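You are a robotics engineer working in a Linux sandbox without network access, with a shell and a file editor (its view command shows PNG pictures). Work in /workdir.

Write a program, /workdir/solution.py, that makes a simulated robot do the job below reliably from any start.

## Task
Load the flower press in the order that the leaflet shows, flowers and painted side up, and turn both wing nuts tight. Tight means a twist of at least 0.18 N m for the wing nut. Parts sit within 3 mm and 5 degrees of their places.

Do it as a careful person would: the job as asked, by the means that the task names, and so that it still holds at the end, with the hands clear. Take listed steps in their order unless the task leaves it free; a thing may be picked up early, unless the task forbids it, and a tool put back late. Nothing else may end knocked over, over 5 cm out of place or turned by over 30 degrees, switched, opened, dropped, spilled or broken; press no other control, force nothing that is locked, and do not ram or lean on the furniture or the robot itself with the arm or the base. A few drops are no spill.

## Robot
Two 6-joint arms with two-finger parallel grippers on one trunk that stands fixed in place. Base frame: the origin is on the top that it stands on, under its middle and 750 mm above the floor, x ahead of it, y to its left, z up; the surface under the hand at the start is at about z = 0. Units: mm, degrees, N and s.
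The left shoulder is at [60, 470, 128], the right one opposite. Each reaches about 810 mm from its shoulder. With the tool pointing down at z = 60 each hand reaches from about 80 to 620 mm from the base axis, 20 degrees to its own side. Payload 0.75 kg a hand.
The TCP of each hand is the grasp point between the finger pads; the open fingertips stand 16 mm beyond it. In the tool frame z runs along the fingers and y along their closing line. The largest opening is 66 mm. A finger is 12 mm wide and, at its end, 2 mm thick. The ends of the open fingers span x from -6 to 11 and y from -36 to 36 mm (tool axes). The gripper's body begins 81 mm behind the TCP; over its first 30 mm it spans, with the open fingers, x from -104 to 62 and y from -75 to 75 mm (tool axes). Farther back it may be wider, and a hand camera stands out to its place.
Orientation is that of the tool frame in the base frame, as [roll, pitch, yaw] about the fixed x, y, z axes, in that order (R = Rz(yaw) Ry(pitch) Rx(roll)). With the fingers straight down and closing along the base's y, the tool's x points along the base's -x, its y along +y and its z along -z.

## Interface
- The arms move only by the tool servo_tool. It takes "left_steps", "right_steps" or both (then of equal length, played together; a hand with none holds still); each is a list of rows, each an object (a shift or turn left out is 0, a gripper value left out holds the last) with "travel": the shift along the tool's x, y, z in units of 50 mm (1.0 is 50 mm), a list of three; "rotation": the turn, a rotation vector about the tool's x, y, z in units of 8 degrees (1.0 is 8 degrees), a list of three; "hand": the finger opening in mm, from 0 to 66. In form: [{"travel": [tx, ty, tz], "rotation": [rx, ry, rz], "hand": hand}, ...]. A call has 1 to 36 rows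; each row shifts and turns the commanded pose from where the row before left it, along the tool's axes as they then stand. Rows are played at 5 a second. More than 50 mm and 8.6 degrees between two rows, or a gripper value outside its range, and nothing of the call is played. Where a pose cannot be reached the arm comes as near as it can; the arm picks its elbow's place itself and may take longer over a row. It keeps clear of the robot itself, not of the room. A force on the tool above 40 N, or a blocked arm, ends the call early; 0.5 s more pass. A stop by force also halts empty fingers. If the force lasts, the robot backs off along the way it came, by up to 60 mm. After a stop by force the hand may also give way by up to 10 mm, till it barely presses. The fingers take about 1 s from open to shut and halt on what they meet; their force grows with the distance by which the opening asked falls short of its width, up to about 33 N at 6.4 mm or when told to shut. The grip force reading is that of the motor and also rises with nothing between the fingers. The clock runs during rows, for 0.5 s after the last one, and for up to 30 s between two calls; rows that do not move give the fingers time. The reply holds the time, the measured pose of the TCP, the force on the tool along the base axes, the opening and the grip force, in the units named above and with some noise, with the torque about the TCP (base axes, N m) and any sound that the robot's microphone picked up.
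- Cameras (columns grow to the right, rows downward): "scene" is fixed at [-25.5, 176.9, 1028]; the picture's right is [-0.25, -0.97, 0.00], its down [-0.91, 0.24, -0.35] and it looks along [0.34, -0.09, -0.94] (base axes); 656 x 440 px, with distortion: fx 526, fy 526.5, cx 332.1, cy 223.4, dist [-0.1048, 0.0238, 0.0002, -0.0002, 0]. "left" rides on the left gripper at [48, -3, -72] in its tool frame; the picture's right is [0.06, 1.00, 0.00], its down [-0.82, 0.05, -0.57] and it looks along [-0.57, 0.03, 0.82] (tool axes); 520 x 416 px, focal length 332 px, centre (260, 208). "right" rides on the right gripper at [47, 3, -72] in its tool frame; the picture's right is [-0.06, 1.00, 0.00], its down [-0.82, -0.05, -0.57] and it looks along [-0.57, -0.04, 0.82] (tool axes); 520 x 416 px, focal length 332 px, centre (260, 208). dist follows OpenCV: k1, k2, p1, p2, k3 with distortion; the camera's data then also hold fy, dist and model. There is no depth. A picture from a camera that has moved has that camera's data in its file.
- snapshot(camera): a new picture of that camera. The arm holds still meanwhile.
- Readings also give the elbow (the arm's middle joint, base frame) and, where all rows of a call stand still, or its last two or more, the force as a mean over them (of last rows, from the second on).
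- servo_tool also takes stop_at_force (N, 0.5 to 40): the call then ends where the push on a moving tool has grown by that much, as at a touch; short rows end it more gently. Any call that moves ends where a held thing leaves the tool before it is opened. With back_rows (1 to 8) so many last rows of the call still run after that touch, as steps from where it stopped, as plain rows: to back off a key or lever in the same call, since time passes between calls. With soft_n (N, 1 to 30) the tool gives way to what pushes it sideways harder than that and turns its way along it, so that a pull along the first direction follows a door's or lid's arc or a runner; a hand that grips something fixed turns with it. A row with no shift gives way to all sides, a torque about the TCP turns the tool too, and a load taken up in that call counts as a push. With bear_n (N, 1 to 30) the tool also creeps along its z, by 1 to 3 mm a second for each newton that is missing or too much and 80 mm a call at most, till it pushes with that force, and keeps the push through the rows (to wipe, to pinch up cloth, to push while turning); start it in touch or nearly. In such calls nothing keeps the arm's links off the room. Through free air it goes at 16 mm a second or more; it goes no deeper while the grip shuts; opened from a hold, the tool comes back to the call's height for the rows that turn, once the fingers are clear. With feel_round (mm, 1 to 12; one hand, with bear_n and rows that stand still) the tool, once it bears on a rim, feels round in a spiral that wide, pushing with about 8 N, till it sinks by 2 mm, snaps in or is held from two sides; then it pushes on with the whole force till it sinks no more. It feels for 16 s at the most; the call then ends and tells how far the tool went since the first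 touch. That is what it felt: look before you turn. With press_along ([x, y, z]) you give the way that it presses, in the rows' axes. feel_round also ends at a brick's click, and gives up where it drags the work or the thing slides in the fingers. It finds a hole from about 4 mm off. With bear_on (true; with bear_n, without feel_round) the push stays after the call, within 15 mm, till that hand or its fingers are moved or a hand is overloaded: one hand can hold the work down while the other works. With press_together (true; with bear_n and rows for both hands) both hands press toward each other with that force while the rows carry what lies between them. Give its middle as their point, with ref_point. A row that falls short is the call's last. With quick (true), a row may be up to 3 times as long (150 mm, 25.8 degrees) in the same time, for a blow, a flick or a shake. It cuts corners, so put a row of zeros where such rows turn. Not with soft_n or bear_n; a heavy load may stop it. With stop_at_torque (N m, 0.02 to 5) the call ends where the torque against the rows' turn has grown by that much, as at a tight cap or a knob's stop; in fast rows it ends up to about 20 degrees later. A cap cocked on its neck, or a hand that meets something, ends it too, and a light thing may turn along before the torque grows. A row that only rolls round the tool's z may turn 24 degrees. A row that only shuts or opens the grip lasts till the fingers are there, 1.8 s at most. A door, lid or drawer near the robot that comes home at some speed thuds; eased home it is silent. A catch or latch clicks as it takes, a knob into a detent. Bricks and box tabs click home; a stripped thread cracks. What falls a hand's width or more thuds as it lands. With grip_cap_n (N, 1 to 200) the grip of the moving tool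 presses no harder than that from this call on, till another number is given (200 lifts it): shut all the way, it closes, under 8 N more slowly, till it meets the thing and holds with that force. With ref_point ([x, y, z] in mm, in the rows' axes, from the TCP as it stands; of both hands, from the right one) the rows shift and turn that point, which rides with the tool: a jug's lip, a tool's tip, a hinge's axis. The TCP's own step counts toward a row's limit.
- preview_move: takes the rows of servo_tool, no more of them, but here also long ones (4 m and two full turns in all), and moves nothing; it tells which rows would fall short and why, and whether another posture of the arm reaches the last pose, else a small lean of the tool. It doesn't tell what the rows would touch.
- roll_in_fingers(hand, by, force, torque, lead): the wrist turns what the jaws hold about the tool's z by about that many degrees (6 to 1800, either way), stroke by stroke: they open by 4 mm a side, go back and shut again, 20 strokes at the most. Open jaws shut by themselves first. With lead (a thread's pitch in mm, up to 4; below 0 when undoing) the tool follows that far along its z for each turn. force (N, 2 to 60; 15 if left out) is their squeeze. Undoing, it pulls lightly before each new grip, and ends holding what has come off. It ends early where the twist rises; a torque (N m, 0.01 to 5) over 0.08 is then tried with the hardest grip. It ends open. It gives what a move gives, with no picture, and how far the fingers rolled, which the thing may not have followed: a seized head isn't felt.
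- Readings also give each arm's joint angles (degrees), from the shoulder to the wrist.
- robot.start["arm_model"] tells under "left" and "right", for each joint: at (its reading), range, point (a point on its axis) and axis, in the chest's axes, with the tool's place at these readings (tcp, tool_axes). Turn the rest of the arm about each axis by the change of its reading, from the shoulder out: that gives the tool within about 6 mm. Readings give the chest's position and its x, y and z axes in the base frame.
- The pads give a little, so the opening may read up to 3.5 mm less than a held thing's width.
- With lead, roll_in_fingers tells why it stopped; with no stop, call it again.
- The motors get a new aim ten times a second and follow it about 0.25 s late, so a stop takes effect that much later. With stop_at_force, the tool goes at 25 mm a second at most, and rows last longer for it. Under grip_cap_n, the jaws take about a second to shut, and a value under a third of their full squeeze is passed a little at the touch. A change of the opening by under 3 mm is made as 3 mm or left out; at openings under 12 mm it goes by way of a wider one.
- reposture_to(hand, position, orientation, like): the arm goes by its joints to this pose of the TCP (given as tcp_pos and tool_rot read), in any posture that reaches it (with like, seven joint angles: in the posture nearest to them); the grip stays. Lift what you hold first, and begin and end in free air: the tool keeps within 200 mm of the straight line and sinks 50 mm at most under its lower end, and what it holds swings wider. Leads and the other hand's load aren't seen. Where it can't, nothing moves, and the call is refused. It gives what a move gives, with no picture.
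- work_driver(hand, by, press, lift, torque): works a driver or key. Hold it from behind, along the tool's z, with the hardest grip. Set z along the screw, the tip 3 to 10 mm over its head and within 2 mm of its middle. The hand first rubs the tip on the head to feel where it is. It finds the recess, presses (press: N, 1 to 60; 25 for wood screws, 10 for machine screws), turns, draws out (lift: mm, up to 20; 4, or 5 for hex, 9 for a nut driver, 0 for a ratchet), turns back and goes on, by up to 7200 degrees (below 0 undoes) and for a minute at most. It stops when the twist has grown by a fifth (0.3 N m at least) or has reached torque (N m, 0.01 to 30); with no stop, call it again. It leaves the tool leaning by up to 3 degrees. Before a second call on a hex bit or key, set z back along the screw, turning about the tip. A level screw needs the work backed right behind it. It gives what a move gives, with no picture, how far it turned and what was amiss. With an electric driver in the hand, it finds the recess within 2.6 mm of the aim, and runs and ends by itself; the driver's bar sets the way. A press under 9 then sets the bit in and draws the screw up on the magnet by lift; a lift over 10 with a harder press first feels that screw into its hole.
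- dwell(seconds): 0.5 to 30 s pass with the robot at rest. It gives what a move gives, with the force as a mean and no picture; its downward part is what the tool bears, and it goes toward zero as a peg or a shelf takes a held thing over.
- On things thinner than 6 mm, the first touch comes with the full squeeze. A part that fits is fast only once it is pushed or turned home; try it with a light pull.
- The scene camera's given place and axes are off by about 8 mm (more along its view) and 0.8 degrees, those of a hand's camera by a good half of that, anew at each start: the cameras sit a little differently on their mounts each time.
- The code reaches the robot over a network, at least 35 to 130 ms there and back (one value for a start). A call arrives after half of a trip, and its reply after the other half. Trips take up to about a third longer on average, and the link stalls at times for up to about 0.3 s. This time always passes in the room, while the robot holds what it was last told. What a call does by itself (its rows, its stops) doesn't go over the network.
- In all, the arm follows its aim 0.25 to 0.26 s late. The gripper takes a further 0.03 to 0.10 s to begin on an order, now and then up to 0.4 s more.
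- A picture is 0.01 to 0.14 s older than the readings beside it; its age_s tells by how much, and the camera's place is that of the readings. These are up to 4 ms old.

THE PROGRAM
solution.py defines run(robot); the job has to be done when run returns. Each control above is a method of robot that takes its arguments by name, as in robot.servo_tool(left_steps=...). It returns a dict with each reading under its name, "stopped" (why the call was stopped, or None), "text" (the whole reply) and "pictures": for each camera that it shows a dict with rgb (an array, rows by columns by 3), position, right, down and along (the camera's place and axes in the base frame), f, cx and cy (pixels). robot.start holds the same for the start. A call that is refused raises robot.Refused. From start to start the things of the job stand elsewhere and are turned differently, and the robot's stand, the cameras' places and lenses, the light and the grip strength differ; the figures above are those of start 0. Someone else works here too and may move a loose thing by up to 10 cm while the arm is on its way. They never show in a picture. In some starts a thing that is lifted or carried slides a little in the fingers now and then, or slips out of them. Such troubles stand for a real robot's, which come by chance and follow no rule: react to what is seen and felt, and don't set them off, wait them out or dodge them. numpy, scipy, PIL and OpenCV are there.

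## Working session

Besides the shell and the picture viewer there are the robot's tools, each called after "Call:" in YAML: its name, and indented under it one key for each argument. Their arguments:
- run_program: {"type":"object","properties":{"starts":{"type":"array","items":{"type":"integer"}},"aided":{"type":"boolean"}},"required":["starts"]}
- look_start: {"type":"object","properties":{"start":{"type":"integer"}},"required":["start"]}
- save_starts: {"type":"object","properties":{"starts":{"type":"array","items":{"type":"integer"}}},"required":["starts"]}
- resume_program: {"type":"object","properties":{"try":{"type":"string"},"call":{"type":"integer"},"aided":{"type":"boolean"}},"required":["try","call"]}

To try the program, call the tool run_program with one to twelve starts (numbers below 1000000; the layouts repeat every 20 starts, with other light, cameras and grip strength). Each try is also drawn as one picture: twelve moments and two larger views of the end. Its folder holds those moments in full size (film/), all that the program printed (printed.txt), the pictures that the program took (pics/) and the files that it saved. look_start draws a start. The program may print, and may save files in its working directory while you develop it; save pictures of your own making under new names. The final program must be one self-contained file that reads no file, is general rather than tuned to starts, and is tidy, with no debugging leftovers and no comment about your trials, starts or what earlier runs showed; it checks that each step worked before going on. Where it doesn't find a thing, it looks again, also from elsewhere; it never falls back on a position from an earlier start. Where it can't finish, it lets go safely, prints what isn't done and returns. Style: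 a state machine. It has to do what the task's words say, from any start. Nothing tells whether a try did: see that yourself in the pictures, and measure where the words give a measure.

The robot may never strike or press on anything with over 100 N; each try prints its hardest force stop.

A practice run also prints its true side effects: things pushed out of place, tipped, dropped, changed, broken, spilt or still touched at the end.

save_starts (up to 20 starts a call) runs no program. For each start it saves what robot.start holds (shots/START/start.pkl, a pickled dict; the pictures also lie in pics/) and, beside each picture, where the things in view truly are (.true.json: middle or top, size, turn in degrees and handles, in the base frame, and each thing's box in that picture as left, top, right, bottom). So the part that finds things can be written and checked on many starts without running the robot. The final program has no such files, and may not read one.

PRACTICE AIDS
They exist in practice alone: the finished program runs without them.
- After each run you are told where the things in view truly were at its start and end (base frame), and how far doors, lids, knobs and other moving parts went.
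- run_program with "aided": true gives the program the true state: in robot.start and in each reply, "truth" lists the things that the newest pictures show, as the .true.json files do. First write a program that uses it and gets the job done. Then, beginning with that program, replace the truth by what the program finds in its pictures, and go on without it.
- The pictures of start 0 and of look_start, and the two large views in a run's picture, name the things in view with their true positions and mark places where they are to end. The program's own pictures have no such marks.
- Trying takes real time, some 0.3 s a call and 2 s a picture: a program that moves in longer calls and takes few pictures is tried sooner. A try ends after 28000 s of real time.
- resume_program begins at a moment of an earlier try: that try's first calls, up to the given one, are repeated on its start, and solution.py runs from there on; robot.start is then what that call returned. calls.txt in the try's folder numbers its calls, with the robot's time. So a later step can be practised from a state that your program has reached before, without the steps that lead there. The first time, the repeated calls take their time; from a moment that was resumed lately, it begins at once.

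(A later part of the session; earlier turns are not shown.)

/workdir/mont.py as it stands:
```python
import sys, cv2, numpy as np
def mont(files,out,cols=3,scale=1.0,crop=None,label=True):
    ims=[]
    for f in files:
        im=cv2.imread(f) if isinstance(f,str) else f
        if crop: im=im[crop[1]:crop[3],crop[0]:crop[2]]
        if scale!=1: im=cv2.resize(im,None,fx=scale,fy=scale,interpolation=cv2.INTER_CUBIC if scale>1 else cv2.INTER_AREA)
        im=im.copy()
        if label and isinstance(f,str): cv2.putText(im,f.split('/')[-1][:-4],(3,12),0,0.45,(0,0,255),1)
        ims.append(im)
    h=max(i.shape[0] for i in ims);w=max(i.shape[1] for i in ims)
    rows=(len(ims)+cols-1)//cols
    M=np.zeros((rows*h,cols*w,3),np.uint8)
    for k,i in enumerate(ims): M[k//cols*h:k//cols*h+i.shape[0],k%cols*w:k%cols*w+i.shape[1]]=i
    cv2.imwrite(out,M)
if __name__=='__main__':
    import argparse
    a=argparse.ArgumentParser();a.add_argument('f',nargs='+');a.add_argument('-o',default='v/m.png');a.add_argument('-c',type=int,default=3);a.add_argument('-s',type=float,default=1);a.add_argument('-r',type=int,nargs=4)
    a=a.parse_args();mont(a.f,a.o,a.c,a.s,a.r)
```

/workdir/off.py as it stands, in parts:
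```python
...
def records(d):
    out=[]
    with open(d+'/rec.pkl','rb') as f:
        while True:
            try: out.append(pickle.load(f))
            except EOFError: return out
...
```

Call:
run_program:
  starts: [0,13,15,12]
  aided: true

```text
start 0: the program ran to its end; ended at 291 s after 159 calls; force stops 0; side effects: none; picture: runs/033_start0/film.png
truly, at the start (base frame, mm): flower press base middle [343.0, -36.0, 41.0], turned 4.0 degrees; corrugated card middle [241.0, 291.0, 16.0], turned -84.0 degrees; lavender blotter middle [395.0, -220.0, 16.0], turned -91.0 degrees; corrugated card middle [315.0, 297.0, 16.0], turned -85.0 degrees; fern blotter middle [245.0, -220.0, 16.0], turned -90.0 degrees; corrugated card middle [391.0, 304.0, 16.0], turned -86.0 degrees; daisy blotter middle [319.0, -220.0, 16.0], turned -89.0 degrees; corrugated card middle [464.0, 310.0, 16.0], turned -87.0 degrees; painted top board middle [469.0, -220.0, 19.0], turned -90.0 degrees; bobbin spacer middle [344.0, 447.0, 12.0], turned -91.0 degrees; washer middle [247.0, -350.0, 15.0], turned -90.0 degrees; bobbin spacer middle [390.0, 429.0, 12.0], turned 105.0 degrees; washer middle [302.0, -350.0, 15.0], turned -90.0 degrees; wing nut middle [356.0, -377.0, 12.0], turned -28.0 degrees; wing nut middle [549.0, -217.0, 6.0], turned 83.0 degrees; blotter tray middle [357.0, -255.0, 9.0], turned -90.0 degrees
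truly, at the end (base frame, mm): flower press base middle [276.0, -4.0, 41.0], turned -5.0 degrees; corrugated card middle [241.0, 291.0, 16.0], turned -84.0 degrees; lavender blotter middle [394.0, -218.0, 16.0], turned -92.0 degrees; corrugated card middle [315.0, 297.0, 16.0], turned -85.0 degrees; fern blotter middle [244.0, -217.0, 16.0], turned -90.0 degrees; corrugated card middle [391.0, 304.0, 16.0], turned -86.0 degrees; daisy blotter middle [318.0, -217.0, 16.0], turned -90.0 degrees; corrugated card middle [464.0, 310.0, 16.0], turned -87.0 degrees; painted top board middle [467.0, -219.0, 19.0], turned -91.0 degrees; bobbin spacer middle [344.0, 447.0, 12.0], turned -91.0 degrees; washer middle [244.0, -346.0, 15.0], turned -91.0 degrees; bobbin spacer middle [390.0, 429.0, 12.0], turned 105.0 degrees; wing nut middle [356.0, -372.0, 12.0], turned -52.0 degrees; wing nut middle [549.0, -217.0, 6.0], turned 83.0 degrees; blotter tray middle [355.0, -252.0, 9.0], turned -91.0 degrees; card tray middle [350.0, 335.0, 7.0], turned -85.0 degrees
ready_nut: a wing nut lies out of reach
ready_nut: the wing nut was missed
ready_nut: a wing nut lies out of reach
ready_nut: a wing nut lies out of reach
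ready_nut: a wing nut lies out of reach
ready_nut: a wing nut lies out of reach
Not done: fit a card, fit a lavender, fit a card, fit a fern, fit a card, fit a daisy, fit a card, fit a board, fit a spacer, fit a spacer, fit a washer, fit a washer, fit a nut, fit a nut, tighten a nut, tighten a nut, put the press back

start 13: the program ran to its end; ended at 412 s after 204 calls; force stops 1, the hardest at 47 N; side effects: none; picture: runs/033_start13/film.png
truly, at the start (base frame, mm): flower press base middle [339.0, 128.0, 41.0], turned 20.0 degrees; corrugated card middle [245.0, 320.0, 16.0], turned -89.0 degrees; lavender blotter middle [395.0, -220.0, 16.0], turned -91.0 degrees; corrugated card middle [319.0, 320.0, 16.0], turned -89.0 degrees; fern blotter middle [245.0, -220.0, 16.0], turned -90.0 degrees; corrugated card middle [395.0, 320.0, 16.0], turned -91.0 degrees; daisy blotter middle [319.0, -220.0, 16.0], turned -89.0 degrees; corrugated card middle [469.0, 320.0, 16.0], turned -91.0 degrees; painted top board middle [469.0, -220.0, 19.0], turned -90.0 degrees; bobbin spacer middle [297.0, 450.0, 12.0], turned -90.0 degrees; washer middle [247.0, -350.0, 15.0], turned -90.0 degrees; bobbin spacer middle [374.0, 500.0, 7.0], turned -114.0 degrees; washer middle [302.0, -350.0, 15.0], turned -90.0 degrees; wing nut middle [396.0, -340.0, 12.0], turned -171.0 degrees; wing nut middle [607.0, -357.0, 6.0], turned -57.0 degrees; blotter tray middle [357.0, -255.0, 9.0], turned -90.0 degrees
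truly, at the end (base frame, mm): flower press base middle [276.0, 6.0, 41.0], turned 4.0 degrees; corrugated card middle [245.0, 320.0, 16.0], turned -89.0 degrees; lavender blotter middle [397.0, -217.0, 16.0], turned -91.0 degrees; corrugated card middle [319.0, 320.0, 16.0], turned -89.0 degrees; fern blotter middle [247.0, -218.0, 16.0], turned -90.0 degrees; corrugated card middle [395.0, 320.0, 16.0], turned -91.0 degrees; daisy blotter middle [321.0, -218.0, 16.0], turned -89.0 degrees; corrugated card middle [469.0, 320.0, 16.0], turned -91.0 degrees; painted top board middle [471.0, -217.0, 19.0], turned -90.0 degrees; washer middle [250.0, -348.0, 15.0], turned -90.0 degrees; washer middle [305.0, -348.0, 15.0], turned -90.0 degrees; wing nut middle [121.0, -264.0, 10.0], turned 89.0 degrees; wing nut middle [122.0, -173.0, 10.0], turned 90.0 degrees; blotter tray middle [360.0, -252.0, 9.0], turned -90.0 degrees; card tray middle [357.0, 355.0, 7.0], turned -90.0 degrees; press leaflet middle [631.0, 66.0, 133.0], turned -92.0 degrees
ready_nut: a wing nut does not stand up

start 15: the program ran to its end; ended at 511 s after 269 calls; force stops 1, the hardest at 62 N; side effects: none; picture: runs/033_start15/film.png
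truly, at the start (base frame, mm): flower press base middle [391.0, -31.0, 41.0], turned -24.0 degrees; corrugated card middle [245.0, 220.0, 16.0], turned -89.0 degrees; lavender blotter middle [391.0, -325.0, 16.0], turned -88.0 degrees; corrugated card middle [319.0, 220.0, 16.0], turned -90.0 degrees; fern blotter middle [241.0, -333.0, 16.0], turned -87.0 degrees; corrugated card middle [395.0, 220.0, 16.0], turned -91.0 degrees; daisy blotter middle [315.0, -329.0, 16.0], turned -86.0 degrees; corrugated card middle [469.0, 220.0, 16.0], turned -92.0 degrees; painted top board middle [465.0, -321.0, 19.0], turned -87.0 degrees; bobbin spacer middle [345.0, 402.0, 7.0], turned -113.0 degrees; washer middle [250.0, -463.0, 15.0], turned -87.0 degrees; bobbin spacer middle [414.0, 400.0, 7.0], turned 70.0 degrees; washer middle [305.0, -460.0, 15.0], turned -87.0 degrees; wing nut middle [360.0, -455.0, 12.0], turned 111.0 degrees; wing nut middle [490.0, -468.0, 12.0], turned 3.0 degrees; blotter tray middle [355.0, -362.0, 9.0], turned -87.0 degrees
truly, at the end (base frame, mm): flower press base middle [273.0, 0.0, 41.0], turned -8.0 degrees; corrugated card middle [245.0, 220.0, 16.0], turned -89.0 degrees; lavender blotter middle [421.0, -323.0, 16.0], turned -86.0 degrees; corrugated card middle [319.0, 220.0, 16.0], turned -90.0 degrees; fern blotter middle [272.0, -337.0, 16.0], turned -85.0 degrees; corrugated card middle [395.0, 220.0, 16.0], turned -91.0 degrees; daisy blotter middle [346.0, -330.0, 16.0], turned -84.0 degrees; corrugated card middle [469.0, 220.0, 16.0], turned -92.0 degrees; painted top board middle [495.0, -316.0, 19.0], turned -85.0 degrees; washer middle [285.0, -466.0, 15.0], turned -85.0 degrees; washer middle [325.0, -455.0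, 6.0], turned -87.0 degrees; wing nut middle [147.0, -169.0, 7.0], turned 3.0 degrees; wing nut middle [173.0, -163.0, 7.0], turned -44.0 degrees; card tray middle [357.0, 255.0, 7.0], turned -90.0 degrees; blotter tray middle [387.0, -361.0, 9.0], turned -85.0 degrees; press leaflet middle [630.0, -50.0, 133.0], turned -90.0 degrees
ready_nut: the wing nut was missed
ready_nut: the wing nut was missed
ready_nut: the wing nut was missed
ready_nut: the wing nut was missed
ready_nut: the right arm was stopped while lining up
ready_nut: the wing nut was missed
Not done: fit a card, fit a lavender, fit a card, fit a fern, fit a card, fit a daisy, fit a card, fit a board, fit a spacer, fit a spacer, fit a washer, fit a washer, fit a nut, fit a nut, tighten a nut, tighten a nut, put the press back

start 12: the program ran to its end; ended at 451 s after 220 calls; force stops 1, the hardest at 44 N; side effects: none; picture: runs/033_start12/film.png
truly, at the start (base frame, mm): flower press base middle [350.0, 10.0, 41.0], turned 46.0 degrees; corrugated card middle [229.0, 277.0, 16.0], turned -97.0 degrees; lavender blotter middle [395.0, -320.0, 16.0], turned -91.0 degrees; corrugated card middle [303.0, 267.0, 16.0], turned -98.0 degrees; fern blotter middle [245.0, -320.0, 16.0], turned -90.0 degrees; corrugated card middle [378.0, 256.0, 16.0], turned -99.0 degrees; daisy blotter middle [319.0, -320.0, 16.0], turned -89.0 degrees; corrugated card middle [451.0, 246.0, 16.0], turned -100.0 degrees; painted top board middle [469.0, -320.0, 19.0], turned -90.0 degrees; bobbin spacer middle [299.0, 399.0, 12.0], turned -98.0 degrees; washer middle [247.0, -450.0, 15.0], turned -90.0 degrees; bobbin spacer middle [341.0, 380.0, 12.0], turned -121.0 degrees; washer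 middle [302.0, -450.0, 15.0], turned -90.0 degrees; wing nut middle [344.0, -503.0, 12.0], turned -112.0 degrees; wing nut middle [539.0, -329.0, 7.0], turned -64.0 degrees; blotter tray middle [357.0, -355.0, 9.0], turned -90.0 degrees
truly, at the end (base frame, mm): flower press base middle [279.0, 17.0, 41.0], turned -8.0 degrees; corrugated card middle [237.0, 299.0, 16.0], turned -100.0 degrees; lavender blotter middle [236.0, -129.0, 21.0], turned -105.0 degrees; corrugated card middle [309.0, 284.0, 16.0], turned -101.0 degrees; fern blotter middle [94.0, -99.0, 21.0], turned -105.0 degrees; corrugated card middle [384.0, 268.0, 16.0], turned -102.0 degrees; daisy blotter middle [164.0, -114.0, 21.0], turned -104.0 degrees; corrugated card middle [456.0, 253.0, 16.0], turned -103.0 degrees; painted top board middle [323.0, -149.0, 23.0], turned -104.0 degrees; bobbin spacer middle [314.0, 416.0, 12.0], turned -102.0 degrees; washer middle [61.0, -238.0, 28.0], turned -99.0 degrees; washer middle [115.0, -229.0, 17.0], turned -99.0 degrees; wing nut middle [105.0, -291.0, 12.0], turned 152.0 degrees; wing nut middle [561.0, -321.0, 10.0], turned 142.0 degrees; card tray middle [354.0, 311.0, 7.0], turned -102.0 degrees; press leaflet middle [636.0, -49.0, 133.0], turned -88.0 degrees
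ready_nut: a wing nut lies out of reach
ready_nut: a wing nut lies out of reach
ready_nut: a wing nut does not stand up
```

```bash
cd /workdir; for s in 0 13; do echo == $s; cut -c1-210 runs/033_start$s/out.txt | head -60; done
```

```text
== 0
STATE survey None t 0 call 0 real 0 None [([343.0, -36.0, 41.0], 4.0, 0)]
STATE read None t 80 call 34 real 105 [340.25 -39.8    4.31] [([343.0, -36.0, 41.0], 4.0, 0)]
  leaflet 84 [538.  49.   0.   0.   0.  -2.] 0.8675986046377382 None
  leaflet 92 [539.5  47.5   0.    0.    0.   -3. ] 0.8719268458590675 ['card', 'lavender', 'card', 'fern', 'card', 'daisy', 'card', 'board']
STATE fetch_base ('card', 0) t 92 call 39 real 119 [340.25 -39.8    4.31] [([343.0, -36.0, 41.0], 4.0, 0)]
STATE study ('card', 0) t 109 call 47 real 139 [273.37  -8.04  -4.83] [([276.0, -4.0, 41.0], -5.0, 0)]
STATE ready_nut ('card', 0) t 146 call 68 real 180 [272.72  -3.64  -5.61] [([276.0, -4.0, 41.0], -5.0, 0)]
  nut 156 [ 553.04 -220.67    0.43   83.55  113.55    0.77] 0.87 124.0 [([356.0, -377.0, 12.0], -28.0, 90), ([549.0, -217.0, 6.0], 83.0, 114)]
TROUBLE 156 call 74 ready_nut a wing nut lies out of reach None
STATE check_base ('card', 0) t 162 call 78 real 199 [272.72  -3.64  -5.61] [([276.0, -4.0, 41.0], -5.0, 0)]
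STATE fetch_base ('card', 0) t 165 call 80 real 202 [273.14  -5.58  -4.97] [([276.0, -4.0, 41.0], -5.0, 0)]
STATE study ('card', 0) t 165 call 80 real 202 [273.14  -5.58  -4.97] [([276.0, -4.0, 41.0], -5.0, 0)]
STATE ready_nut ('card', 0) t 165 call 80 real 202 [273.14  -5.58  -4.97] [([276.0, -4.0, 41.0], -5.0, 0)]
  nut 172 [ 347.42 -385.59   10.9   -27.04   91.75   16.33] 0.82 135.0 [([356.0, -377.0, 12.0], -28.0, 90), ([549.0, -217.0, 6.0], 83.0, 114)]
  before 175 [0.56 0.27 0.4 ] 0.61 49.0
TROUBLE 189 call 92 ready_nut the wing nut was missed stopped in row 2 (right hand): the held thing left the tool; the commanded pose is now the measured one
STATE check_base ('card', 0) t 196 call 97 real 242 [273.14  -5.58  -4.97] [([276.0, -4.0, 41.0], -5.0, 0)]
STATE fetch_base ('card', 0) t 199 call 99 real 245 [272.98  -5.89  -4.95] [([276.0, -4.0, 41.0], -5.0, 0)]
STATE study ('card', 0) t 199 call 99 real 245 [272.98  -5.89  -4.95] [([276.0, -4.0, 41.0], -5.0, 0)]
STATE ready_nut ('card', 0) t 199 call 99 real 245 [272.98  -5.89  -4.95] [([276.0, -4.0, 41.0], -5.0, 0)]
  nut 208 [ 552.86 -220.83    0.81   83.65  113.84    1.04] 0.9 127.0 [([356.0, -372.0, 12.0], -52.0, 90), ([549.0, -217.0, 6.0], 83.0, 114)]
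TROUBLE 208 call 105 ready_nut a wing nut lies out of reach None
STATE check_base ('card', 0) t 215 call 109 real 263 [272.98  -5.89  -4.95] [([276.0, -4.0, 41.0], -5.0, 0)]
STATE fetch_base ('card', 0) t 218 call 111 real 268 [272.86  -5.98  -4.93] [([276.0, -4.0, 41.0], -5.0, 0)]
STATE study ('card', 0) t 218 call 111 real 268 [272.86  -5.98  -4.93] [([276.0, -4.0, 41.0], -5.0, 0)]
STATE ready_nut ('card', 0) t 218 call 111 real 268 [272.86  -5.98  -4.93] [([276.0, -4.0, 41.0], -5.0, 0)]
  nut 224 [ 346.84 -380.66    7.64 -114.87  116.38    3.87] 0.41 68.0 [([356.0, -372.0, 12.0], -52.0, 90), ([549.0, -217.0, 6.0], 83.0, 114)]
  nut 232 [ 553.73 -220.54   -0.38   83.26  113.06    1.09] 0.94 134.0 [([356.0, -372.0, 12.0], -52.0, 90), ([549.0, -217.0, 6.0], 83.0, 114)]
TROUBLE 232 call 121 ready_nut a wing nut lies out of reach None
STATE check_base ('card', 0) t 240 call 125 real 293 [272.86  -5.98  -4.93] [([276.0, -4.0, 41.0], -5.0, 0)]
STATE fetch_base ('card', 0) t 242 call 127 real 297 [272.65  -5.87  -4.9 ] [([276.0, -4.0, 41.0], -5.0, 0)]
STATE study ('card', 0) t 242 call 127 real 297 [272.65  -5.87  -4.9 ] [([276.0, -4.0, 41.0], -5.0, 0)]
STATE ready_nut ('card', 0) t 242 call 127 real 297 [272.65  -5.87  -4.9 ] [([276.0, -4.0, 41.0], -5.0, 0)]
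  nut 249 [ 347.05 -380.33    7.55 -116.13  113.5    -2.03] 0.38 62.0 [([356.0, -372.0, 12.0], -52.0, 90), ([549.0, -217.0, 6.0], 83.0, 114)]
  nut 257 [ 553.55 -220.56   -0.07   83.14  113.39    1.09] 0.92 130.0 [([356.0, -372.0, 12.0], -52.0, 90), ([549.0, -217.0, 6.0], 83.0, 114)]
TROUBLE 257 call 137 ready_nut a wing nut lies out of reach None
STATE check_base ('card', 0) t 264 call 141 real 324 [272.65  -5.87  -4.9 ] [([276.0, -4.0, 41.0], -5.0, 0)]
STATE fetch_base ('card', 0) t 266 call 143 real 328 [272.84  -6.16  -4.9 ] [([276.0, -4.0, 41.0], -5.0, 0)]
STATE study ('card', 0) t 266 call 143 real 328 [272.84  -6.16  -4.9 ] [([276.0, -4.0, 41.0], -5.0, 0)]
STATE ready_nut ('card', 0) t 266 call 143 real 328 [272.84  -6.16  -4.9 ] [([276.0, -4.0, 41.0], -5.0, 0)]
  nut 273 [ 348.18 -381.45    5.86 -113.47  122.68    2.3 ] 0.42 68.0 [([356.0, -372.0, 12.0], -52.0, 90), ([549.0, -217.0, 6.0], 83.0, 114)]
  nut 281 [ 553.01 -220.84    0.55   83.77  113.18    1.02] 0.89 126.0 [([356.0, -372.0, 12.0], -52.0, 90), ([549.0, -217.0, 6.0], 83.0, 114)]
TROUBLE 281 call 153 ready_nut a wing nut lies out of reach None
END 291 ['fit a card', 'fit a lavender', 'fit a card', 'fit a fern', 'fit a card', 'fit a daisy', 'fit a card', 'fit a board', 'fit a spacer', 'fit a spacer', 'fit a washer', 'fit a washer', 'fit a nut', 'fit a
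== 13
STATE survey None t 0 call 0 real 0 None [([339.0, 128.0, 41.0], 20.0, 0)]
STATE read None t 80 call 34 real 104 [336.63 125.45  19.57] [([339.0, 128.0, 41.0], 20.0, 0)]
  leaflet 83 [547.  72.   0.   0.   0.  -6.] 0.9129649826278572 None
  leaflet 92 [547.   70.5   0.    0.    0.   -6. ] 0.9066926724250521 ['card', 'lavender', 'card', 'fern', 'card', 'daisy', 'card', 'board']
STATE fetch_base ('card', 0) t 92 call 39 real 117 [336.63 125.45  19.57] [([339.0, 128.0, 41.0], 20.0, 0)]
STATE study ('card', 0) t 133 call 60 real 166 [274.39   3.3    3.42] [([276.0, 6.0, 41.0], 4.0, 0)]
STATE ready_nut ('card', 0) t 168 call 80 real 207 [275.1    3.98   3.58] [([276.0, 6.0, 41.0], 4.0, 0)]
  nut 178 [ 601.31 -362.29    5.94  -57.24  115.18    0.67] 0.85 141.0 [([396.0, -340.0, 12.0], -171.0, 90), ([607.0, -357.0, 6.0], -57.0, 114)]
  before 181 [-0.16 -0.28  1.  ] 0.94 79.0
  gripped 0 [ 3.09 -0.69 12.06] 35.5
  held 203 [   3.13   -0.46   12.22 -155.9    -0.04   88.27] 0.81 55.0 [([396.0, -340.0, 12.0], -171.0, 90), ([602.0, -355.0, 14.0], -58.0, 112)]
  setdown 216 -120.96104037452523 30.0 [-0.48  2.63 -0.06]
  nut 225 [ 121.4  -172.96    0.62  -95.8   114.18   -1.18] 0.93 149.0 [([396.0, -340.0, 12.0], -171.0, 90), ([128.0, -172.0, 6.0], -95.0, 114)]
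  before 231 [-0.1   0.23  0.86] 0.78 62.0
  gripped -53.0 [ 7.94 -1.11 12.8 ] 35.4
  held 246 [   7.43   -0.39   13.58   92.41   -9.23 -153.91] 0.85 52.0 [([396.0, -340.0, 12.0], -171.0, 90), ([130.0, -174.0, 29.0], -101.0, 113)]
  setdown 258 -62.10042480519905 43.0 [ 2.05 -0.22 -0.69]
  nut 268 [ 121.01 -174.71   13.82   89.8     0.73   -0.49] 0.87 109.0 [([396.0, -340.0, 12.0], -171.0, 90), ([122.0, -173.0, 10.0], 90.0, 0)]
STATE ready_nut ('card', 0) t 268 call 128 real 331 [275.1    3.98   3.58] [([276.0, 6.0, 41.0], 4.0, 0)]
  nut 274 [ 394.   -335.54   11.78 -171.53   89.97   -1.06] 0.98 159.0 [([396.0, -340.0, 12.0], -171.0, 90), ([122.0, -173.0, 10.0], 90.0, 0)]
  before 278 [0.   0.22 0.8 ] 0.98 81.0
  gripped 0 [4.36 0.88 8.93] 34.4
  held 293 [ 4.03  0.2   8.59  0.83 83.16 -2.62] 0.23 9.0 [([385.0, -347.0, 11.0], -110.0, 114), ([122.0, -173.0, 10.0], 90.0, 0)]
  setdown 303 83.1492026878045 6.850797312195496 [ 3.01 -1.44  0.54]
  nut none
TROUBLE 314 call 152 ready_nut a wing nut does not stand up None
STATE check_base ('card', 0) t 320 call 156 real 400 [275.1    3.98   3.58] [([276.0, 6.0, 41.0], 4.0, 0)]
STATE fetch_base ('card', 0) t 323 call 159 real 404 [274.89   2.83   3.28] [([276.0, 6.0, 41.0], 4.0, 0)]
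STATE study ('card', 0) t 323 call 159 real 404 [274.89   2.83   3.28] [([276.0, 6.0, 41.0], 4.0, 0)]
STATE ready_nut ('card', 0) t 323 call 159 real 404 [274.89   2.83   3.28] [([276.0, 6.0, 41.0], 4.0, 0)]
  nut 334 [ 378.52 -346.52    8.33 -110.67  113.57   -1.34] 0.92 151.0 [([385.0, -347.0, 11.0], -110.0, 114), ([122.0, -173.0, 10.0], 90.0, 0)]
  before 337 [ 0.11 -0.11  1.08] 0.82 68.0
  gripped 0 [ 3.29 -0.68 11.84] 35.4
  held 351 [  2.74  -0.25  12.47 148.26   5.2  -92.25] 0.74 51.0 [([380.0, -349.0, 26.0], -104.0, 113), ([122.0, -173.0, 10.0], 90.0, 0)]
  setdown 360 -116.22325786264801 26.223257862648012 [-1.15 -1.63 -0.46]
  nut 369 [ 121.34 -267.36    0.79  -81.9   114.22   -1.14] 0.91 148.0 [([128.0, -266.0, 6.0], -82.0, 114), ([122.0, -173.0, 10.0], 90.0, 0)]
  before 374 [-0.01  0.3   1.25] 0.8 63.0
  gripped -53.0 [ 6.37 -2.79 14.79] 35.4
  held 389 [  6.08  -0.48  15.28 -90.64   7.95 154.7 ] 0.82 50.0 [([131.0, -267.0, 28.0], -86.0, 112), ([122.0, -173.0, 10.0], 90.0, 0)]
  setdown 401 -60.81750801283498 43.0 [ 0.08 -0.72  0.4 ]
  nut 412 [ 119.18 -265.63   14.21   88.92    1.7    -1.65] 0.87 112.0 [([121.0, -264.0, 10.0], 89.0, 0), ([122.0, -173.0, 10.0], 90.0, 0)]
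STATE fit_part ('card', 0) t 412 call 204 real 528 [274.89   2.83   3.28] [([276.0, 6.0, 41.0], 4.0, 0)]
stopped early
```

```bash
cd /workdir && for s in 15 12; do echo == $s; cut -c1-210 runs/033_start$s/out.txt | head -64; done
```

```text
== 15
STATE survey None t 0 call 0 real 0 None [([391.0, -31.0, 41.0], -24.0, 0)]
STATE read None t 78 call 34 real 109 [393.87 -34.49 -23.87] [([391.0, -31.0, 41.0], -24.0, 0)]
  leaflet 82 [550. -50.   0.   0.   0.  -3.] 0.940625535686213 None
  leaflet 90 [550. -50.   0.   0.   0.  -4.] 0.9113236327201192 None
  leaflet 98 [550.  -51.5   0.    0.    0.   -4. ] 0.9154045063080679 ['card', 'lavender', 'card', 'fern', 'card', 'daisy', 'card', 'board']
STATE fetch_base ('card', 0) t 98 call 42 real 131 [393.87 -34.49 -23.87] [([391.0, -31.0, 41.0], -24.0, 0)]
STATE study ('card', 0) t 154 call 73 real 205 [275.29  -3.84  -7.59] [([273.0, 0.0, 41.0], -8.0, 0)]
STATE ready_nut ('card', 0) t 189 call 93 real 243 [276.69  -2.59  -7.54] [([273.0, 0.0, 41.0], -8.0, 0)]
  nut none
  nut 206 [ 365.   -453.72   11.43  111.44   89.45  -14.64] 0.91 147.0 [([359.0, -453.0, 12.0], 111.0, 90), ([442.0, -443.0, 11.0], 32.0, 114)]
  before 208 [-0.55 -0.66  0.3 ] 0.93 75.0
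TROUBLE 222 call 110 ready_nut the wing nut was missed None
STATE check_base ('card', 0) t 229 call 114 real 296 [276.69  -2.59  -7.54] [([273.0, 0.0, 41.0], -8.0, 0)]
STATE fetch_base ('card', 0) t 231 call 116 real 300 [274.81  -3.11  -7.86] [([273.0, 0.0, 41.0], -8.0, 0)]
STATE study ('card', 0) t 231 call 116 real 300 [274.81  -3.11  -7.86] [([273.0, 0.0, 41.0], -8.0, 0)]
STATE ready_nut ('card', 0) t 231 call 116 real 300 [274.81  -3.11  -7.86] [([273.0, 0.0, 41.0], -8.0, 0)]
  nut 238 [ 313.24 -349.23   13.67   99.93   24.21    7.39] 0.45 67.0 [([319.0, -451.0, 11.0], 100.0, 114), ([443.0, -444.0, 11.0], 32.0, 114)]
  nut 246 [ 445.6  -452.49    6.23   31.73  112.72    0.59] 0.9 138.0 [([319.0, -451.0, 11.0], 100.0, 114), ([443.0, -444.0, 11.0], 32.0, 114)]
  before 250 [-0.19  0.63 -0.01] 0.86 67.0
TROUBLE 263 call 134 ready_nut the wing nut was missed None
STATE check_base ('card', 0) t 272 call 138 real 367 [274.81  -3.11  -7.86] [([273.0, 0.0, 41.0], -8.0, 0)]
STATE fetch_base ('card', 0) t 274 call 140 real 371 [275.13  -2.95  -7.83] [([273.0, 0.0, 41.0], -8.0, 0)]
STATE study ('card', 0) t 274 call 140 real 371 [275.13  -2.95  -7.83] [([273.0, 0.0, 41.0], -8.0, 0)]
STATE ready_nut ('card', 0) t 274 call 140 real 371 [275.13  -2.95  -7.83] [([273.0, 0.0, 41.0], -8.0, 0)]
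  nut 281 [ 330.94 -449.2     8.89  -78.93  111.93   -3.16] 0.87 143.0 [([337.0, -445.0, 11.0], 101.0, 114), ([433.0, -448.0, 11.0], -10.0, 114)]
  before 284 [-0.82 -0.03  0.69] 0.87 71.0
  gripped 0 [ 4.07 -0.38 10.45] 35.6
  held 296 [  3.05   0.01  11.04 152.84   1.79 -94.82] 0.84 57.0 [([330.0, -447.0, 33.0], 102.0, 113), ([430.0, -447.0, 11.0], -11.0, 114)]
  setdown 307 -116.3724629347283 26.372462934728304 [-0.76  0.82  3.23]
  nut 317 [ 123.6  -174.52    5.83  -87.49  113.14   -1.11] 0.94 150.0 [([127.0, -172.0, 6.0], 92.0, 114), ([430.0, -447.0, 11.0], -11.0, 114)]
  before 322 [-1.62  0.82 -0.38] 0.92 71.0
TROUBLE 335 call 171 ready_nut the wing nut was missed None
STATE check_base ('card', 0) t 345 call 175 real 469 [275.13  -2.95  -7.83] [([273.0, 0.0, 41.0], -8.0, 0)]
STATE fetch_base ('card', 0) t 347 call 177 real 472 [275.1   -2.98  -7.82] [([273.0, 0.0, 41.0], -8.0, 0)]
STATE study ('card', 0) t 347 call 177 real 472 [275.1   -2.98  -7.82] [([273.0, 0.0, 41.0], -8.0, 0)]
STATE ready_nut ('card', 0) t 347 call 177 real 472 [275.1   -2.98  -7.82] [([273.0, 0.0, 41.0], -8.0, 0)]
  nut 356 [ 429.12 -456.53    7.25  -10.58  113.23    2.46] 0.68 109.0 [([129.0, -161.0, 7.0], 55.0, 90), ([430.0, -447.0, 11.0], -11.0, 114)]
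  before 360 [ 0.32 -0.4   0.43] 0.95 79.0
TROUBLE 374 call 190 ready_nut the wing nut was missed None
STATE check_base ('card', 0) t 382 call 194 real 523 [275.1   -2.98  -7.82] [([273.0, 0.0, 41.0], -8.0, 0)]
STATE fetch_base ('card', 0) t 384 call 196 real 525 [275.23  -3.1   -7.82] [([273.0, 0.0, 41.0], -8.0, 0)]
STATE study ('card', 0) t 384 call 196 real 525 [275.23  -3.1   -7.82] [([273.0, 0.0, 41.0], -8.0, 0)]
STATE ready_nut ('card', 0) t 384 call 196 real 525 [275.23  -3.1   -7.82] [([273.0, 0.0, 41.0], -8.0, 0)]
  nut 392 [ 415.72 -443.34    7.26  -52.46  112.91    0.38] 0.87 144.0 [([129.0, -161.0, 7.0], 55.0, 90), ([420.0, -437.0, 11.0], -52.0, 114)]
  before 395 [-0.29 -0.14  0.52] 0.94 79.0
  gripped 0 [ 2.49  0.26 11.15] 34.7
  held 407 [   2.18   -0.06   10.6  -155.33    1.94   89.28] 0.54 36.0 [([129.0, -161.0, 7.0], 55.0, 90), ([415.0, -436.0, 28.0], -65.0, 113)]
TROUBLE 413 call 212 ready_nut the right arm was stopped while lining up stopped in row 4 (right hand): the held thing left the tool; the commanded pose is now the measured one
STATE check_base ('card', 0) t 421 call 217 real 577 [275.23  -3.1   -7.82] [([273.0, 0.0, 41.0], -8.0, 0)]
STATE fetch_base ('card', 0) t 423 call 219 real 580 [275.06  -3.04  -7.81] [([273.0, 0.0, 41.0], -8.0, 0)]
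STATE study ('card', 0) t 423 call 219 real 580 [275.06  -3.04  -7.81] [([273.0, 0.0, 41.0], -8.0, 0)]
STATE ready_nut ('card', 0) t 423 call 219 real 580 [275.06  -3.04  -7.81] [([273.0, 0.0, 41.0], -8.0, 0)]
  nut 441 [ 160.05 -143.      5.18 -155.16  113.19   -2.9 ] 0.81 123.0 [([160.0, -146.0, 6.0], 26.0, 114), ([181.0, -158.0, 9.0], -63.0, 78)]
  before 444 [ 0.17 -0.1   0.5 ] 0.85 66.0
  gripped 0 [ 4.3   1.3  11.96] 35.6
  held 458 [  4.75   0.03  10.58  -4.69 107.98  -2.82] 0.79 48.0 [([159.0, -154.0, 22.0], 25.0, 116), ([183.0, -162.0, 11.0], -62.0, 60)]
  setdown 473 108.06498236151681 -18.06498236151681 [0.84 1.55 2.75]
  nut 483 [ 123.97 -177.12    6.43  -84.96  112.27   -0.67] 0.87 141.0 [([127.0, -174.0, 6.0], 95.0, 114), ([173.0, -163.0, 7.0], -44.0, 90)]
  before 488 [-1.66  0.98 -1.31] 0.88 69.0
TROUBLE 498 call 262 ready_nut the wing nut was missed None
END 511 ['fit a card', 'fit a lavender', 'fit a card', 'fit a fern', 'fit a card', 'fit a daisy', 'fit a card', 'fit a board', 'fit a spacer', 'fit a spacer', 'fit a washer', 'fit a washer', 'fit a nut', 'fit a
== 12
STATE survey None t 0 call 0 real 0 None [([350.0, 10.0, 41.0], 46.0, 0)]
STATE read None t 81 call 34 real 110 [346.24   8.81  46.01] [([350.0, 10.0, 41.0], 46.0, 0)]
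  leaflet 85 [539.5 -47.    0.    0.    0.   -3. ] 0.8960343212676223 None
  leaflet 93 [541. -50.   0.   0.   0.  -3.] 0.8875475970299912 None
  leaflet 102 [541. -50.   0.   0.   0.  -3.] 0.8858904641570635 ['card', 'lavender', 'card', 'fern', 'card', 'daisy', 'card', 'board']
STATE fetch_base ('card', 0) t 102 call 42 real 134 [346.24   8.81  46.01] [([350.0, 10.0, 41.0], 46.0, 0)]
STATE study ('card', 0) t 165 call 73 real 212 [277.7   -3.88   7.61] [([282.0, -2.0, 41.0], 8.0, 0)]
STATE ready_nut ('card', 0) t 200 call 93 real 252 [278.82  -2.41   8.07] [([282.0, -2.0, 41.0], 8.0, 0)]
  nut 210 [ 532.16 -331.32    6.93  -65.07   90.14    2.75] 0.92 148.0 [([344.0, -503.0, 12.0], -112.0, 19), ([539.0, -329.0, 7.0], -64.0, 90)]
TROUBLE 210 call 99 ready_nut a wing nut lies out of reach None
STATE check_base ('card', 0) t 217 call 103 real 274 [278.82  -2.41   8.07] [([282.0, -2.0, 41.0], 8.0, 0)]
STATE fetch_base ('card', 0) t 219 call 105 real 277 [278.22  -2.71   8.38] [([282.0, -2.0, 41.0], 8.0, 0)]
STATE study ('card', 0) t 219 call 105 real 277 [278.22  -2.71   8.38] [([282.0, -2.0, 41.0], 8.0, 0)]
STATE ready_nut ('card', 0) t 219 call 105 real 277 [278.22  -2.71   8.38] [([282.0, -2.0, 41.0], 8.0, 0)]
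  nut 227 [ 344.18 -504.84   16.3  -112.45   20.03  -11.  ] 0.96 141.0 [([344.0, -503.0, 12.0], -112.0, 19), ([539.0, -329.0, 7.0], -64.0, 90)]
  before 230 [-0.19 -0.27  1.05] 0.92 68.0
  gripped 0 [1.12 0.4  3.98] 36.5
  held 244 [  1.52  -0.17   3.47  10.97 -30.61 171.82] 0.86 50.0 [([338.0, -497.0, 31.0], -115.0, 27), ([544.0, -332.0, 7.0], -59.0, 90)]
  setdown 268 6.577098551358891 -6.577098551358891 [-11.75   7.27   5.82]
  nut 278 [ 112.21 -162.19   13.43  -93.32    2.5    -1.48] 0.79 101.0 [([115.0, -161.0, 10.0], -93.0, 0), ([544.0, -332.0, 7.0], -59.0, 90)]
STATE ready_nut ('card', 0) t 278 call 130 real 448 [278.22  -2.71   8.38] [([303.0, 115.0, 41.0], -26.0, 0)]
  nut 287 [ 538.67 -335.02    4.66  -59.51   91.27  -12.48] 0.88 136.0 [([115.0, -161.0, 10.0], -93.0, 0), ([544.0, -332.0, 7.0], -59.0, 90)]
TROUBLE 287 call 136 ready_nut a wing nut lies out of reach None
STATE check_base ('card', 0) t 294 call 140 real 468 [278.22  -2.71   8.38] [([303.0, 115.0, 41.0], -26.0, 0)]
STATE fetch_base ('card', 0) t 296 call 142 real 471 [299.41 115.11 -26.3 ] [([303.0, 115.0, 41.0], -26.0, 0)]
STATE study ('card', 0) t 325 call 157 real 531 [275.37  14.98  -7.22] [([278.0, 16.0, 41.0], -7.0, 0)]
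STATE ready_nut ('card', 0) t 361 call 177 real 575 [275.58  15.64  -6.93] [([278.0, 16.0, 41.0], -7.0, 0)]
  nut 371 [ 537.8  -335.3     6.66  -59.01   90.92  -14.1 ] 0.95 147.0 [([115.0, -285.0, 10.0], 151.0, 0), ([544.0, -332.0, 7.0], -59.0, 90)]
  before 377 [-0.75  0.13  2.09] 0.95 78.0
  gripped 0 [ 3.54 -0.11  8.95] 34.1
  held 392 [  3.54  -0.     8.95 -10.68  90.6  -11.58] 0.0 0.0 [([115.0, -285.0, 10.0], 151.0, 0), ([561.0, -321.0, 10.0], 142.0, 0)]
  setdown 415 91.02053760370909 -1.0205376037090872 [4.11 1.92 5.25]
  nut none
TROUBLE 430 call 205 ready_nut a wing nut does not stand up None
STATE check_base ('card', 0) t 436 call 210 real 695 [275.58  15.64  -6.93] [([279.0, 17.0, 41.0], -8.0, 0)]
STATE fetch_base ('card', 0) t 440 call 213 real 699 [275.59  16.8   -8.11] [([279.0, 17.0, 41.0], -8.0, 0)]
STATE study ('card', 0) t 440 call 213 real 699 [275.59  16.8   -8.11] [([279.0, 17.0, 41.0], -8.0, 0)]
STATE ready_nut ('card', 0) t 440 call 213 real 699 [275.59  16.8   -8.11] [([279.0, 17.0, 41.0], -8.0, 0)]
  nut 451 [ 559.54 -320.33   16.72  141.6     1.35   -0.96] 0.96 132.0 [([105.0, -291.0, 12.0], 152.0, 34), ([561.0, -321.0, 10.0], 142.0, 0)]
STATE fit_part ('card', 0) t 451 call 220 real 713 [275.59  16.8   -8.11] [([279.0, 17.0, 41.0], -8.0, 0)]
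stopped early
```

```bash
cd /workdir
ls runs/033_start15/n*.png | xargs -n1 basename | tr '\n' ' '; python3 mont.py runs/033_start0/n0[1-4]*.png runs/033_start15/n0[1-9]*.png runs/033_start15/n1[0-4]*.png -o v/m.png -c 6 -s 1; sed -n 105,130p runs/033_start12/calls.txt | cut -c1-200
```

```text
n01_nut.png n02_before.png n03_nut.png n04_nut.png n05_before.png n06_nut.png n07_before.png n08_held.png n09_nut.png n10_before.png n11_nut.png n12_before.png n13_nut.png n14_before.png n15_held.png n16_nut.png n17_before.png n18_held.png n19_nut.png n20_before.png 105 219.5 s snapshot
106 223.9 s servo_tool
107 224.0 s snapshot
108 226.8 s servo_tool
109 226.9 s snapshot
110 229.5 s servo_tool
111 229.6 s snapshot
112 233.5 s servo_tool
113 236.9 s servo_tool
114 242.9 s servo_tool
115 244.5 s servo_tool
116 244.6 s snapshot
117 248.7 s servo_tool
118 252.5 s servo_tool
119 255.9 s servo_tool
120 259.4 s servo_tool
121 262.8 s servo_tool
122 264.6 s servo_tool
123 266.0 s servo_tool
124 267.5 s servo_tool
125 269.1 s servo_tool
126 270.3 s servo_tool
127 274.6 s servo_tool
128 274.7 s snapshot
129 277.6 s servo_tool
130 277.6 s snapshot
```

View /workdir/v/m.png

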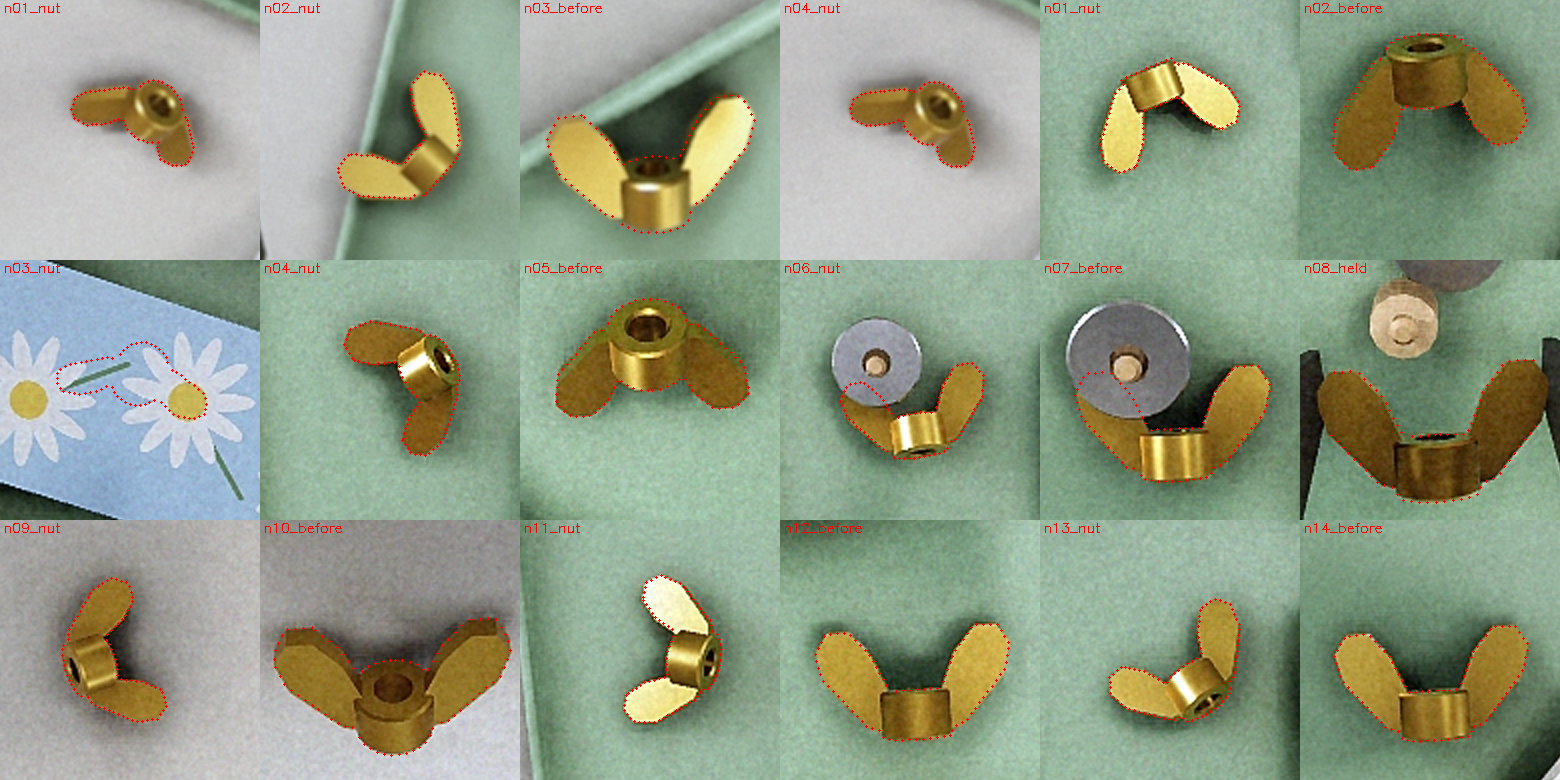

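```bash
cd /workdir && cat > t21.py <<'E'
import sys
from off import *
d,a,b=sys.argv[1],int(sys.argv[2]),int(sys.argv[3]); side=sys.argv[4] if len(sys.argv)>4 else 'right'
n0=int(sys.argv[5]) if len(sys.argv)>5 else 0
for i,(n,k,r) in enumerate(records(d),1+n0):
    if a<=i<=b and not isinstance(r,str) and n!='snapshot':
        rows=k.get('left_steps') or k.get('right_steps') or []
        print(i,n[:5],'L' if 'left_steps' in k else 'R',len(rows),[x['hand'] for x in rows if 'hand' in x],r['time_s'],r[side+'_tcp_pos'],r[side+'_tool_rot'],'F',r[side+'_wrist_force'],'w',r[side+'_gripper_width'],r[side+'_finger_force'],(r['stopped'] or '')[:60])
E
python3 t21.py runs/033_start12 112 126; echo; python3 t21.py runs/033_start15 105 111;  python3 t21.py runs/033_start15 129 135; python3 t21.py runs/033_start15 166 172; python3 t21.py runs/033_start15 185 191; python3 t21.py runs/033_start15 257 263; echo; python3 t21.py runs/033_start13 136 143; python3 t21.py runs/033_start0 87 93
```

```text
112 servo R 16 [] 233.5 [344.6, -500.2, 20.9] [178.2, 0.6, 155.3] F [3.6, 0.1, 2.0] w 55.9 0.7 
113 servo R 14 [] 236.9 [346.9, -505.9, 21.4] [179.5, 1.1, 154.9] F [2.2, -1.1, 0.7] w 55.9 0.0 
114 servo R 3 [0.0] 242.9 [347.2, -505.1, 21.5] [179.7, 1.1, 157.0] F [-3.2, 1.4, 0.3] w 36.5 33.6 
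115 servo R 5 [] 244.5 [340.1, -499.9, 38.6] [178.8, -0.8, 157.3] F [0.1, 0.9, -9.0] w 35.0 33.3 
117 servo R 16 [] 248.7 [143.5, -180.6, 45.7] [179.8, 7.4, 174.0] F [6.9, -8.7, 1.9] w 34.1 32.9 
118 servo R 16 [] 252.5 [139.5, -175.2, 31.9] [176.7, 7.4, 172.6] F [5.8, -3.1, -2.3] w 34.1 33.0 
119 servo R 14 [] 255.9 [136.9, -175.9, 29.8] [177.7, 7.0, 176.9] F [12.5, -8.0, 1.3] w 33.4 32.9 
120 servo R 14 [] 259.4 [109.7, -160.6, 35.4] [175.3, 6.3, -177.4] F [-0.1, 0.1, -4.4] w 32.8 33.0 
121 servo R 14 [] 262.8 [114.2, -163.2, 35.5] [175.5, 6.0, -179.4] F [-0.9, -3.7, -3.1] w 32.8 33.1 
122 servo R 6 [] 264.6 [113.9, -166.2, 25.4] [177.7, 5.7, -179.1] F [-2.9, -12.8, 16.2] w 33.0 32.4 
123 servo R 4 [] 266.0 [114.1, -166.0, 25.4] [177.9, 5.7, -178.6] F [-3.0, -16.4, 24.8] w 33.0 33.0 
124 servo R 4 [] 267.5 [114.1, -165.7, 25.4] [178.2, 5.8, -178.5] F [-2.9, -17.9, 30.2] w 33.0 32.9 
125 servo R 3 [56.0] 269.1 [118.7, -165.5, 25.3] [178.0, 6.0, -179.1] F [-0.2, -17.2, 26.2] w 54.3 0.0 
126 servo R 3 [] 270.3 [125.8, -175.4, 43.9] [179.5, 6.7, 178.0] F [-1.7, 0.5, -5.5] w 56.1 0.1 

106 servo R 15 [] 211.7 [368.6, -448.8, 35.3] [178.8, 2.7, -162.6] F [0.2, 0.2, 0.3] w 55.8 0.0 
107 servo R 14 [] 215.1 [371.4, -451.8, 38.5] [179.1, 3.3, -162.9] F [3.8, -0.5, 0.1] w 55.8 0.0 
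108 servo R 14 [] 218.4 [372.0, -450.8, 40.1] [179.2, 3.5, -163.1] F [-0.1, -0.6, 0.2] w 55.8 0.1 
109 servo R 7 [] 220.4 [366.2, -450.5, 21.0] [178.3, 0.2, -162.9] F [-6.2, 0.1, 12.1] w 55.8 0.2 
110 servo R 3 [0.0] 222.2 [366.3, -447.1, 21.1] [178.1, 0.1, -162.5] F [-1.5, 1.7, 9.0] w 0.0 25.0 
111 servo R 3 [0.0] 223.3 [366.3, -447.1, 21.1] [178.1, 0.1, -162.5] F [-1.7, 1.5, 8.8] w 0.0 24.6 
129 servo R 15 [] 253.5 [445.4, -452.2, 31.9] [178.0, -1.0, 117.6] F [1.9, -1.3, -0.6] w 56.1 0.2 
130 servo R 14 [] 256.8 [452.2, -451.5, 38.4] [176.5, -0.5, 118.1] F [5.6, -0.3, -0.5] w 56.1 0.0 
131 servo R 7 [] 258.8 [447.4, -451.0, 21.2] [179.3, -2.0, 117.8] F [-7.6, -1.1, 7.6] w 56.4 1.1 
132 servo R 3 [] 260.0 [447.5, -450.9, 21.1] [179.3, -2.0, 117.8] F [-8.3, 0.1, 14.8] w 56.4 2.0 
133 servo R 3 [] 261.1 [447.6, -450.9, 21.0] [179.4, -2.0, 117.8] F [-4.6, 0.4, 18.8] w 56.7 2.3 
134 servo R 3 [0.0] 262.9 [448.3, -454.6, 21.0] [179.5, -1.9, 118.2] F [-8.3, -1.9, 18.1] w 9.3 32.2 
135 servo R 3 [25.3] 264.2 [452.2, -451.3, 21.1] [178.7, -1.5, 117.7] F [0.6, 0.6, 13.1] w 24.8 0.0 
166 servo R 15 [] 325.9 [115.3, -176.7, 31.0] [172.8, 50.4, 172.5] F [0.7, 0.8, -0.6] w 56.1 0.0 
167 servo R 14 [] 329.3 [114.8, -174.0, 35.4] [172.4, 50.6, 172.6] F [0.5, -1.5, -1.0] w 56.1 0.1 
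168 servo R 7 [] 331.2 [116.5, -180.1, 18.0] [177.7, 53.0, 176.7] F [-0.4, -5.6, 14.9] w 55.8 0.0 
169 servo R 3 [] 332.4 [116.4, -180.1, 17.8] [177.6, 53.6, 176.7] F [-3.5, -6.2, 22.9] w 55.8 0.0 
170 servo R 3 [] 333.6 [116.3, -180.1, 17.8] [177.6, 54.0, 176.7] F [-4.1, -7.9, 30.0] w 55.8 0.0 
171 servo R 3 [0.0] 335.3 [116.3, -173.1, 18.0] [177.6, 54.2, 178.2] F [-1.1, 1.9, 23.4] w 9.0 31.4 
172 servo R 3 [25.0] 336.7 [116.1, -180.1, 18.1] [178.3, 54.5, 177.6] F [-4.6, -6.9, 30.6] w 23.9 0.2 
186 servo R 15 [] 363.9 [429.1, -451.1, 34.4] [-179.0, 2.1, -104.5] F [0.8, -1.2, -1.5] w 55.8 0.0 
187 servo R 14 [] 367.3 [434.4, -452.5, 37.8] [-178.0, 2.7, -104.6] F [0.5, -0.2, -3.3] w 55.8 0.1 
188 servo R 14 [] 370.6 [435.1, -451.9, 39.8] [-177.9, 2.7, -104.5] F [2.9, -0.6, 0.2] w 55.8 0.1 
189 servo R 7 [] 372.6 [430.2, -449.7, 21.3] [179.3, 1.7, -104.7] F [-6.5, 0.3, 7.6] w 55.8 0.4 
190 servo R 3 [0.0] 374.4 [429.3, -449.0, 21.0] [178.9, 1.7, -104.4] F [-6.8, -0.5, 8.4] w 9.0 32.3 
191 servo R 3 [25.0] 375.9 [431.3, -450.3, 21.0] [179.3, 1.9, -104.6] F [-2.1, -0.4, 5.3] w 25.1 0.1 
258 servo R 15 [] 491.6 [117.3, -176.7, 31.6] [172.2, 50.6, 174.5] F [-1.8, 3.2, -2.3] w 55.8 0.1 
259 servo R 7 [] 493.6 [118.5, -181.3, 18.0] [177.5, 52.4, 179.3] F [-1.0, -3.9, 12.7] w 55.5 0.0 
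260 servo R 3 [] 494.8 [118.3, -181.4, 17.9] [177.5, 53.2, 179.3] F [-1.5, -6.8, 21.6] w 55.5 0.1 
261 servo R 3 [] 495.9 [118.1, -181.3, 17.8] [177.5, 53.7, 179.2] F [-2.1, -10.3, 29.2] w 55.5 0.0 
262 servo R 3 [0.0] 497.9 [118.1, -177.0, 18.0] [177.5, 54.1, 180.0] F [-2.2, -0.6, 24.6] w 0.0 22.9 
263 servo R 3 [0.0] 499.1 [118.1, -177.0, 18.0] [177.5, 54.1, -179.9] F [-2.7, -0.3, 23.7] w 0.0 22.7 

136 servo R 14 [] 285.6 [398.6, -327.7, 39.1] [-177.4, 1.6, -84.1] F [-0.3, 0.1, -3.2] w 56.0 0.0 
137 servo R 7 [] 287.6 [395.7, -328.2, 22.7] [-179.5, 1.1, -84.2] F [-1.2, -0.6, 1.3] w 56.0 0.0 
138 servo R 3 [] 288.8 [395.2, -328.6, 21.0] [-179.7, 1.0, -84.2] F [-3.7, -1.7, 6.9] w 56.0 0.1 
139 servo R 3 [] 290.0 [395.2, -328.6, 21.0] [-179.8, 1.0, -84.2] F [-5.9, -1.6, 8.1] w 56.2 0.9 
140 servo R 3 [0.0] 291.6 [395.4, -328.6, 21.0] [-179.8, 0.9, -84.2] F [-5.7, -1.6, 7.4] w 34.4 33.1 
141 servo R 5 [] 293.1 [390.0, -329.0, 35.4] [179.5, 1.4, -84.2] F [1.7, 1.2, 1.3] w 0.0 25.7 stopped in row 3 (right hand): the held thing left the tool;
143 servo R 15 [] 297.2 [120.6, -262.5, 40.0] [-179.0, -6.9, -2.9] F [0.5, 0.3, 3.6] w 0.0 25.4 
87 servo R 15 [] 178.7 [358.1, -373.9, 38.3] [-177.7, 6.1, -123.3] F [1.3, 0.7, -0.1] w 55.7 0.0 
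88 servo R 14 [] 182.2 [358.4, -377.1, 36.4] [-177.2, 5.4, -123.1] F [-0.3, 0.1, -3.0] w 55.7 0.0 
89 servo R 7 [] 184.2 [356.0, -377.2, 27.3] [-178.7, 3.9, -123.0] F [-9.1, -2.6, 17.0] w 55.1 0.1 
90 servo R 4 [] 185.6 [356.1, -377.2, 27.1] [-178.8, 3.9, -123.1] F [-10.2, -2.8, 24.5] w 55.1 0.1 
91 servo R 4 [] 187.0 [356.3, -377.1, 27.0] [-178.8, 3.9, -123.3] F [-12.9, -3.3, 28.6] w 55.1 0.0 
92 servo R 3 [0.0] 189.0 [362.4, -380.8, 28.1] [-178.3, 4.1, -123.5] F [-3.8, -1.1, 4.6] w 8.7 33.1 stopped in row 2 (right hand): the held thing left the tool;
93 servo R 3 [24.7] 190.4 [363.4, -381.3, 28.8] [-178.3, 4.2, -123.5] F [-1.5, -0.8, 0.1] w 24.9 0.1 
```

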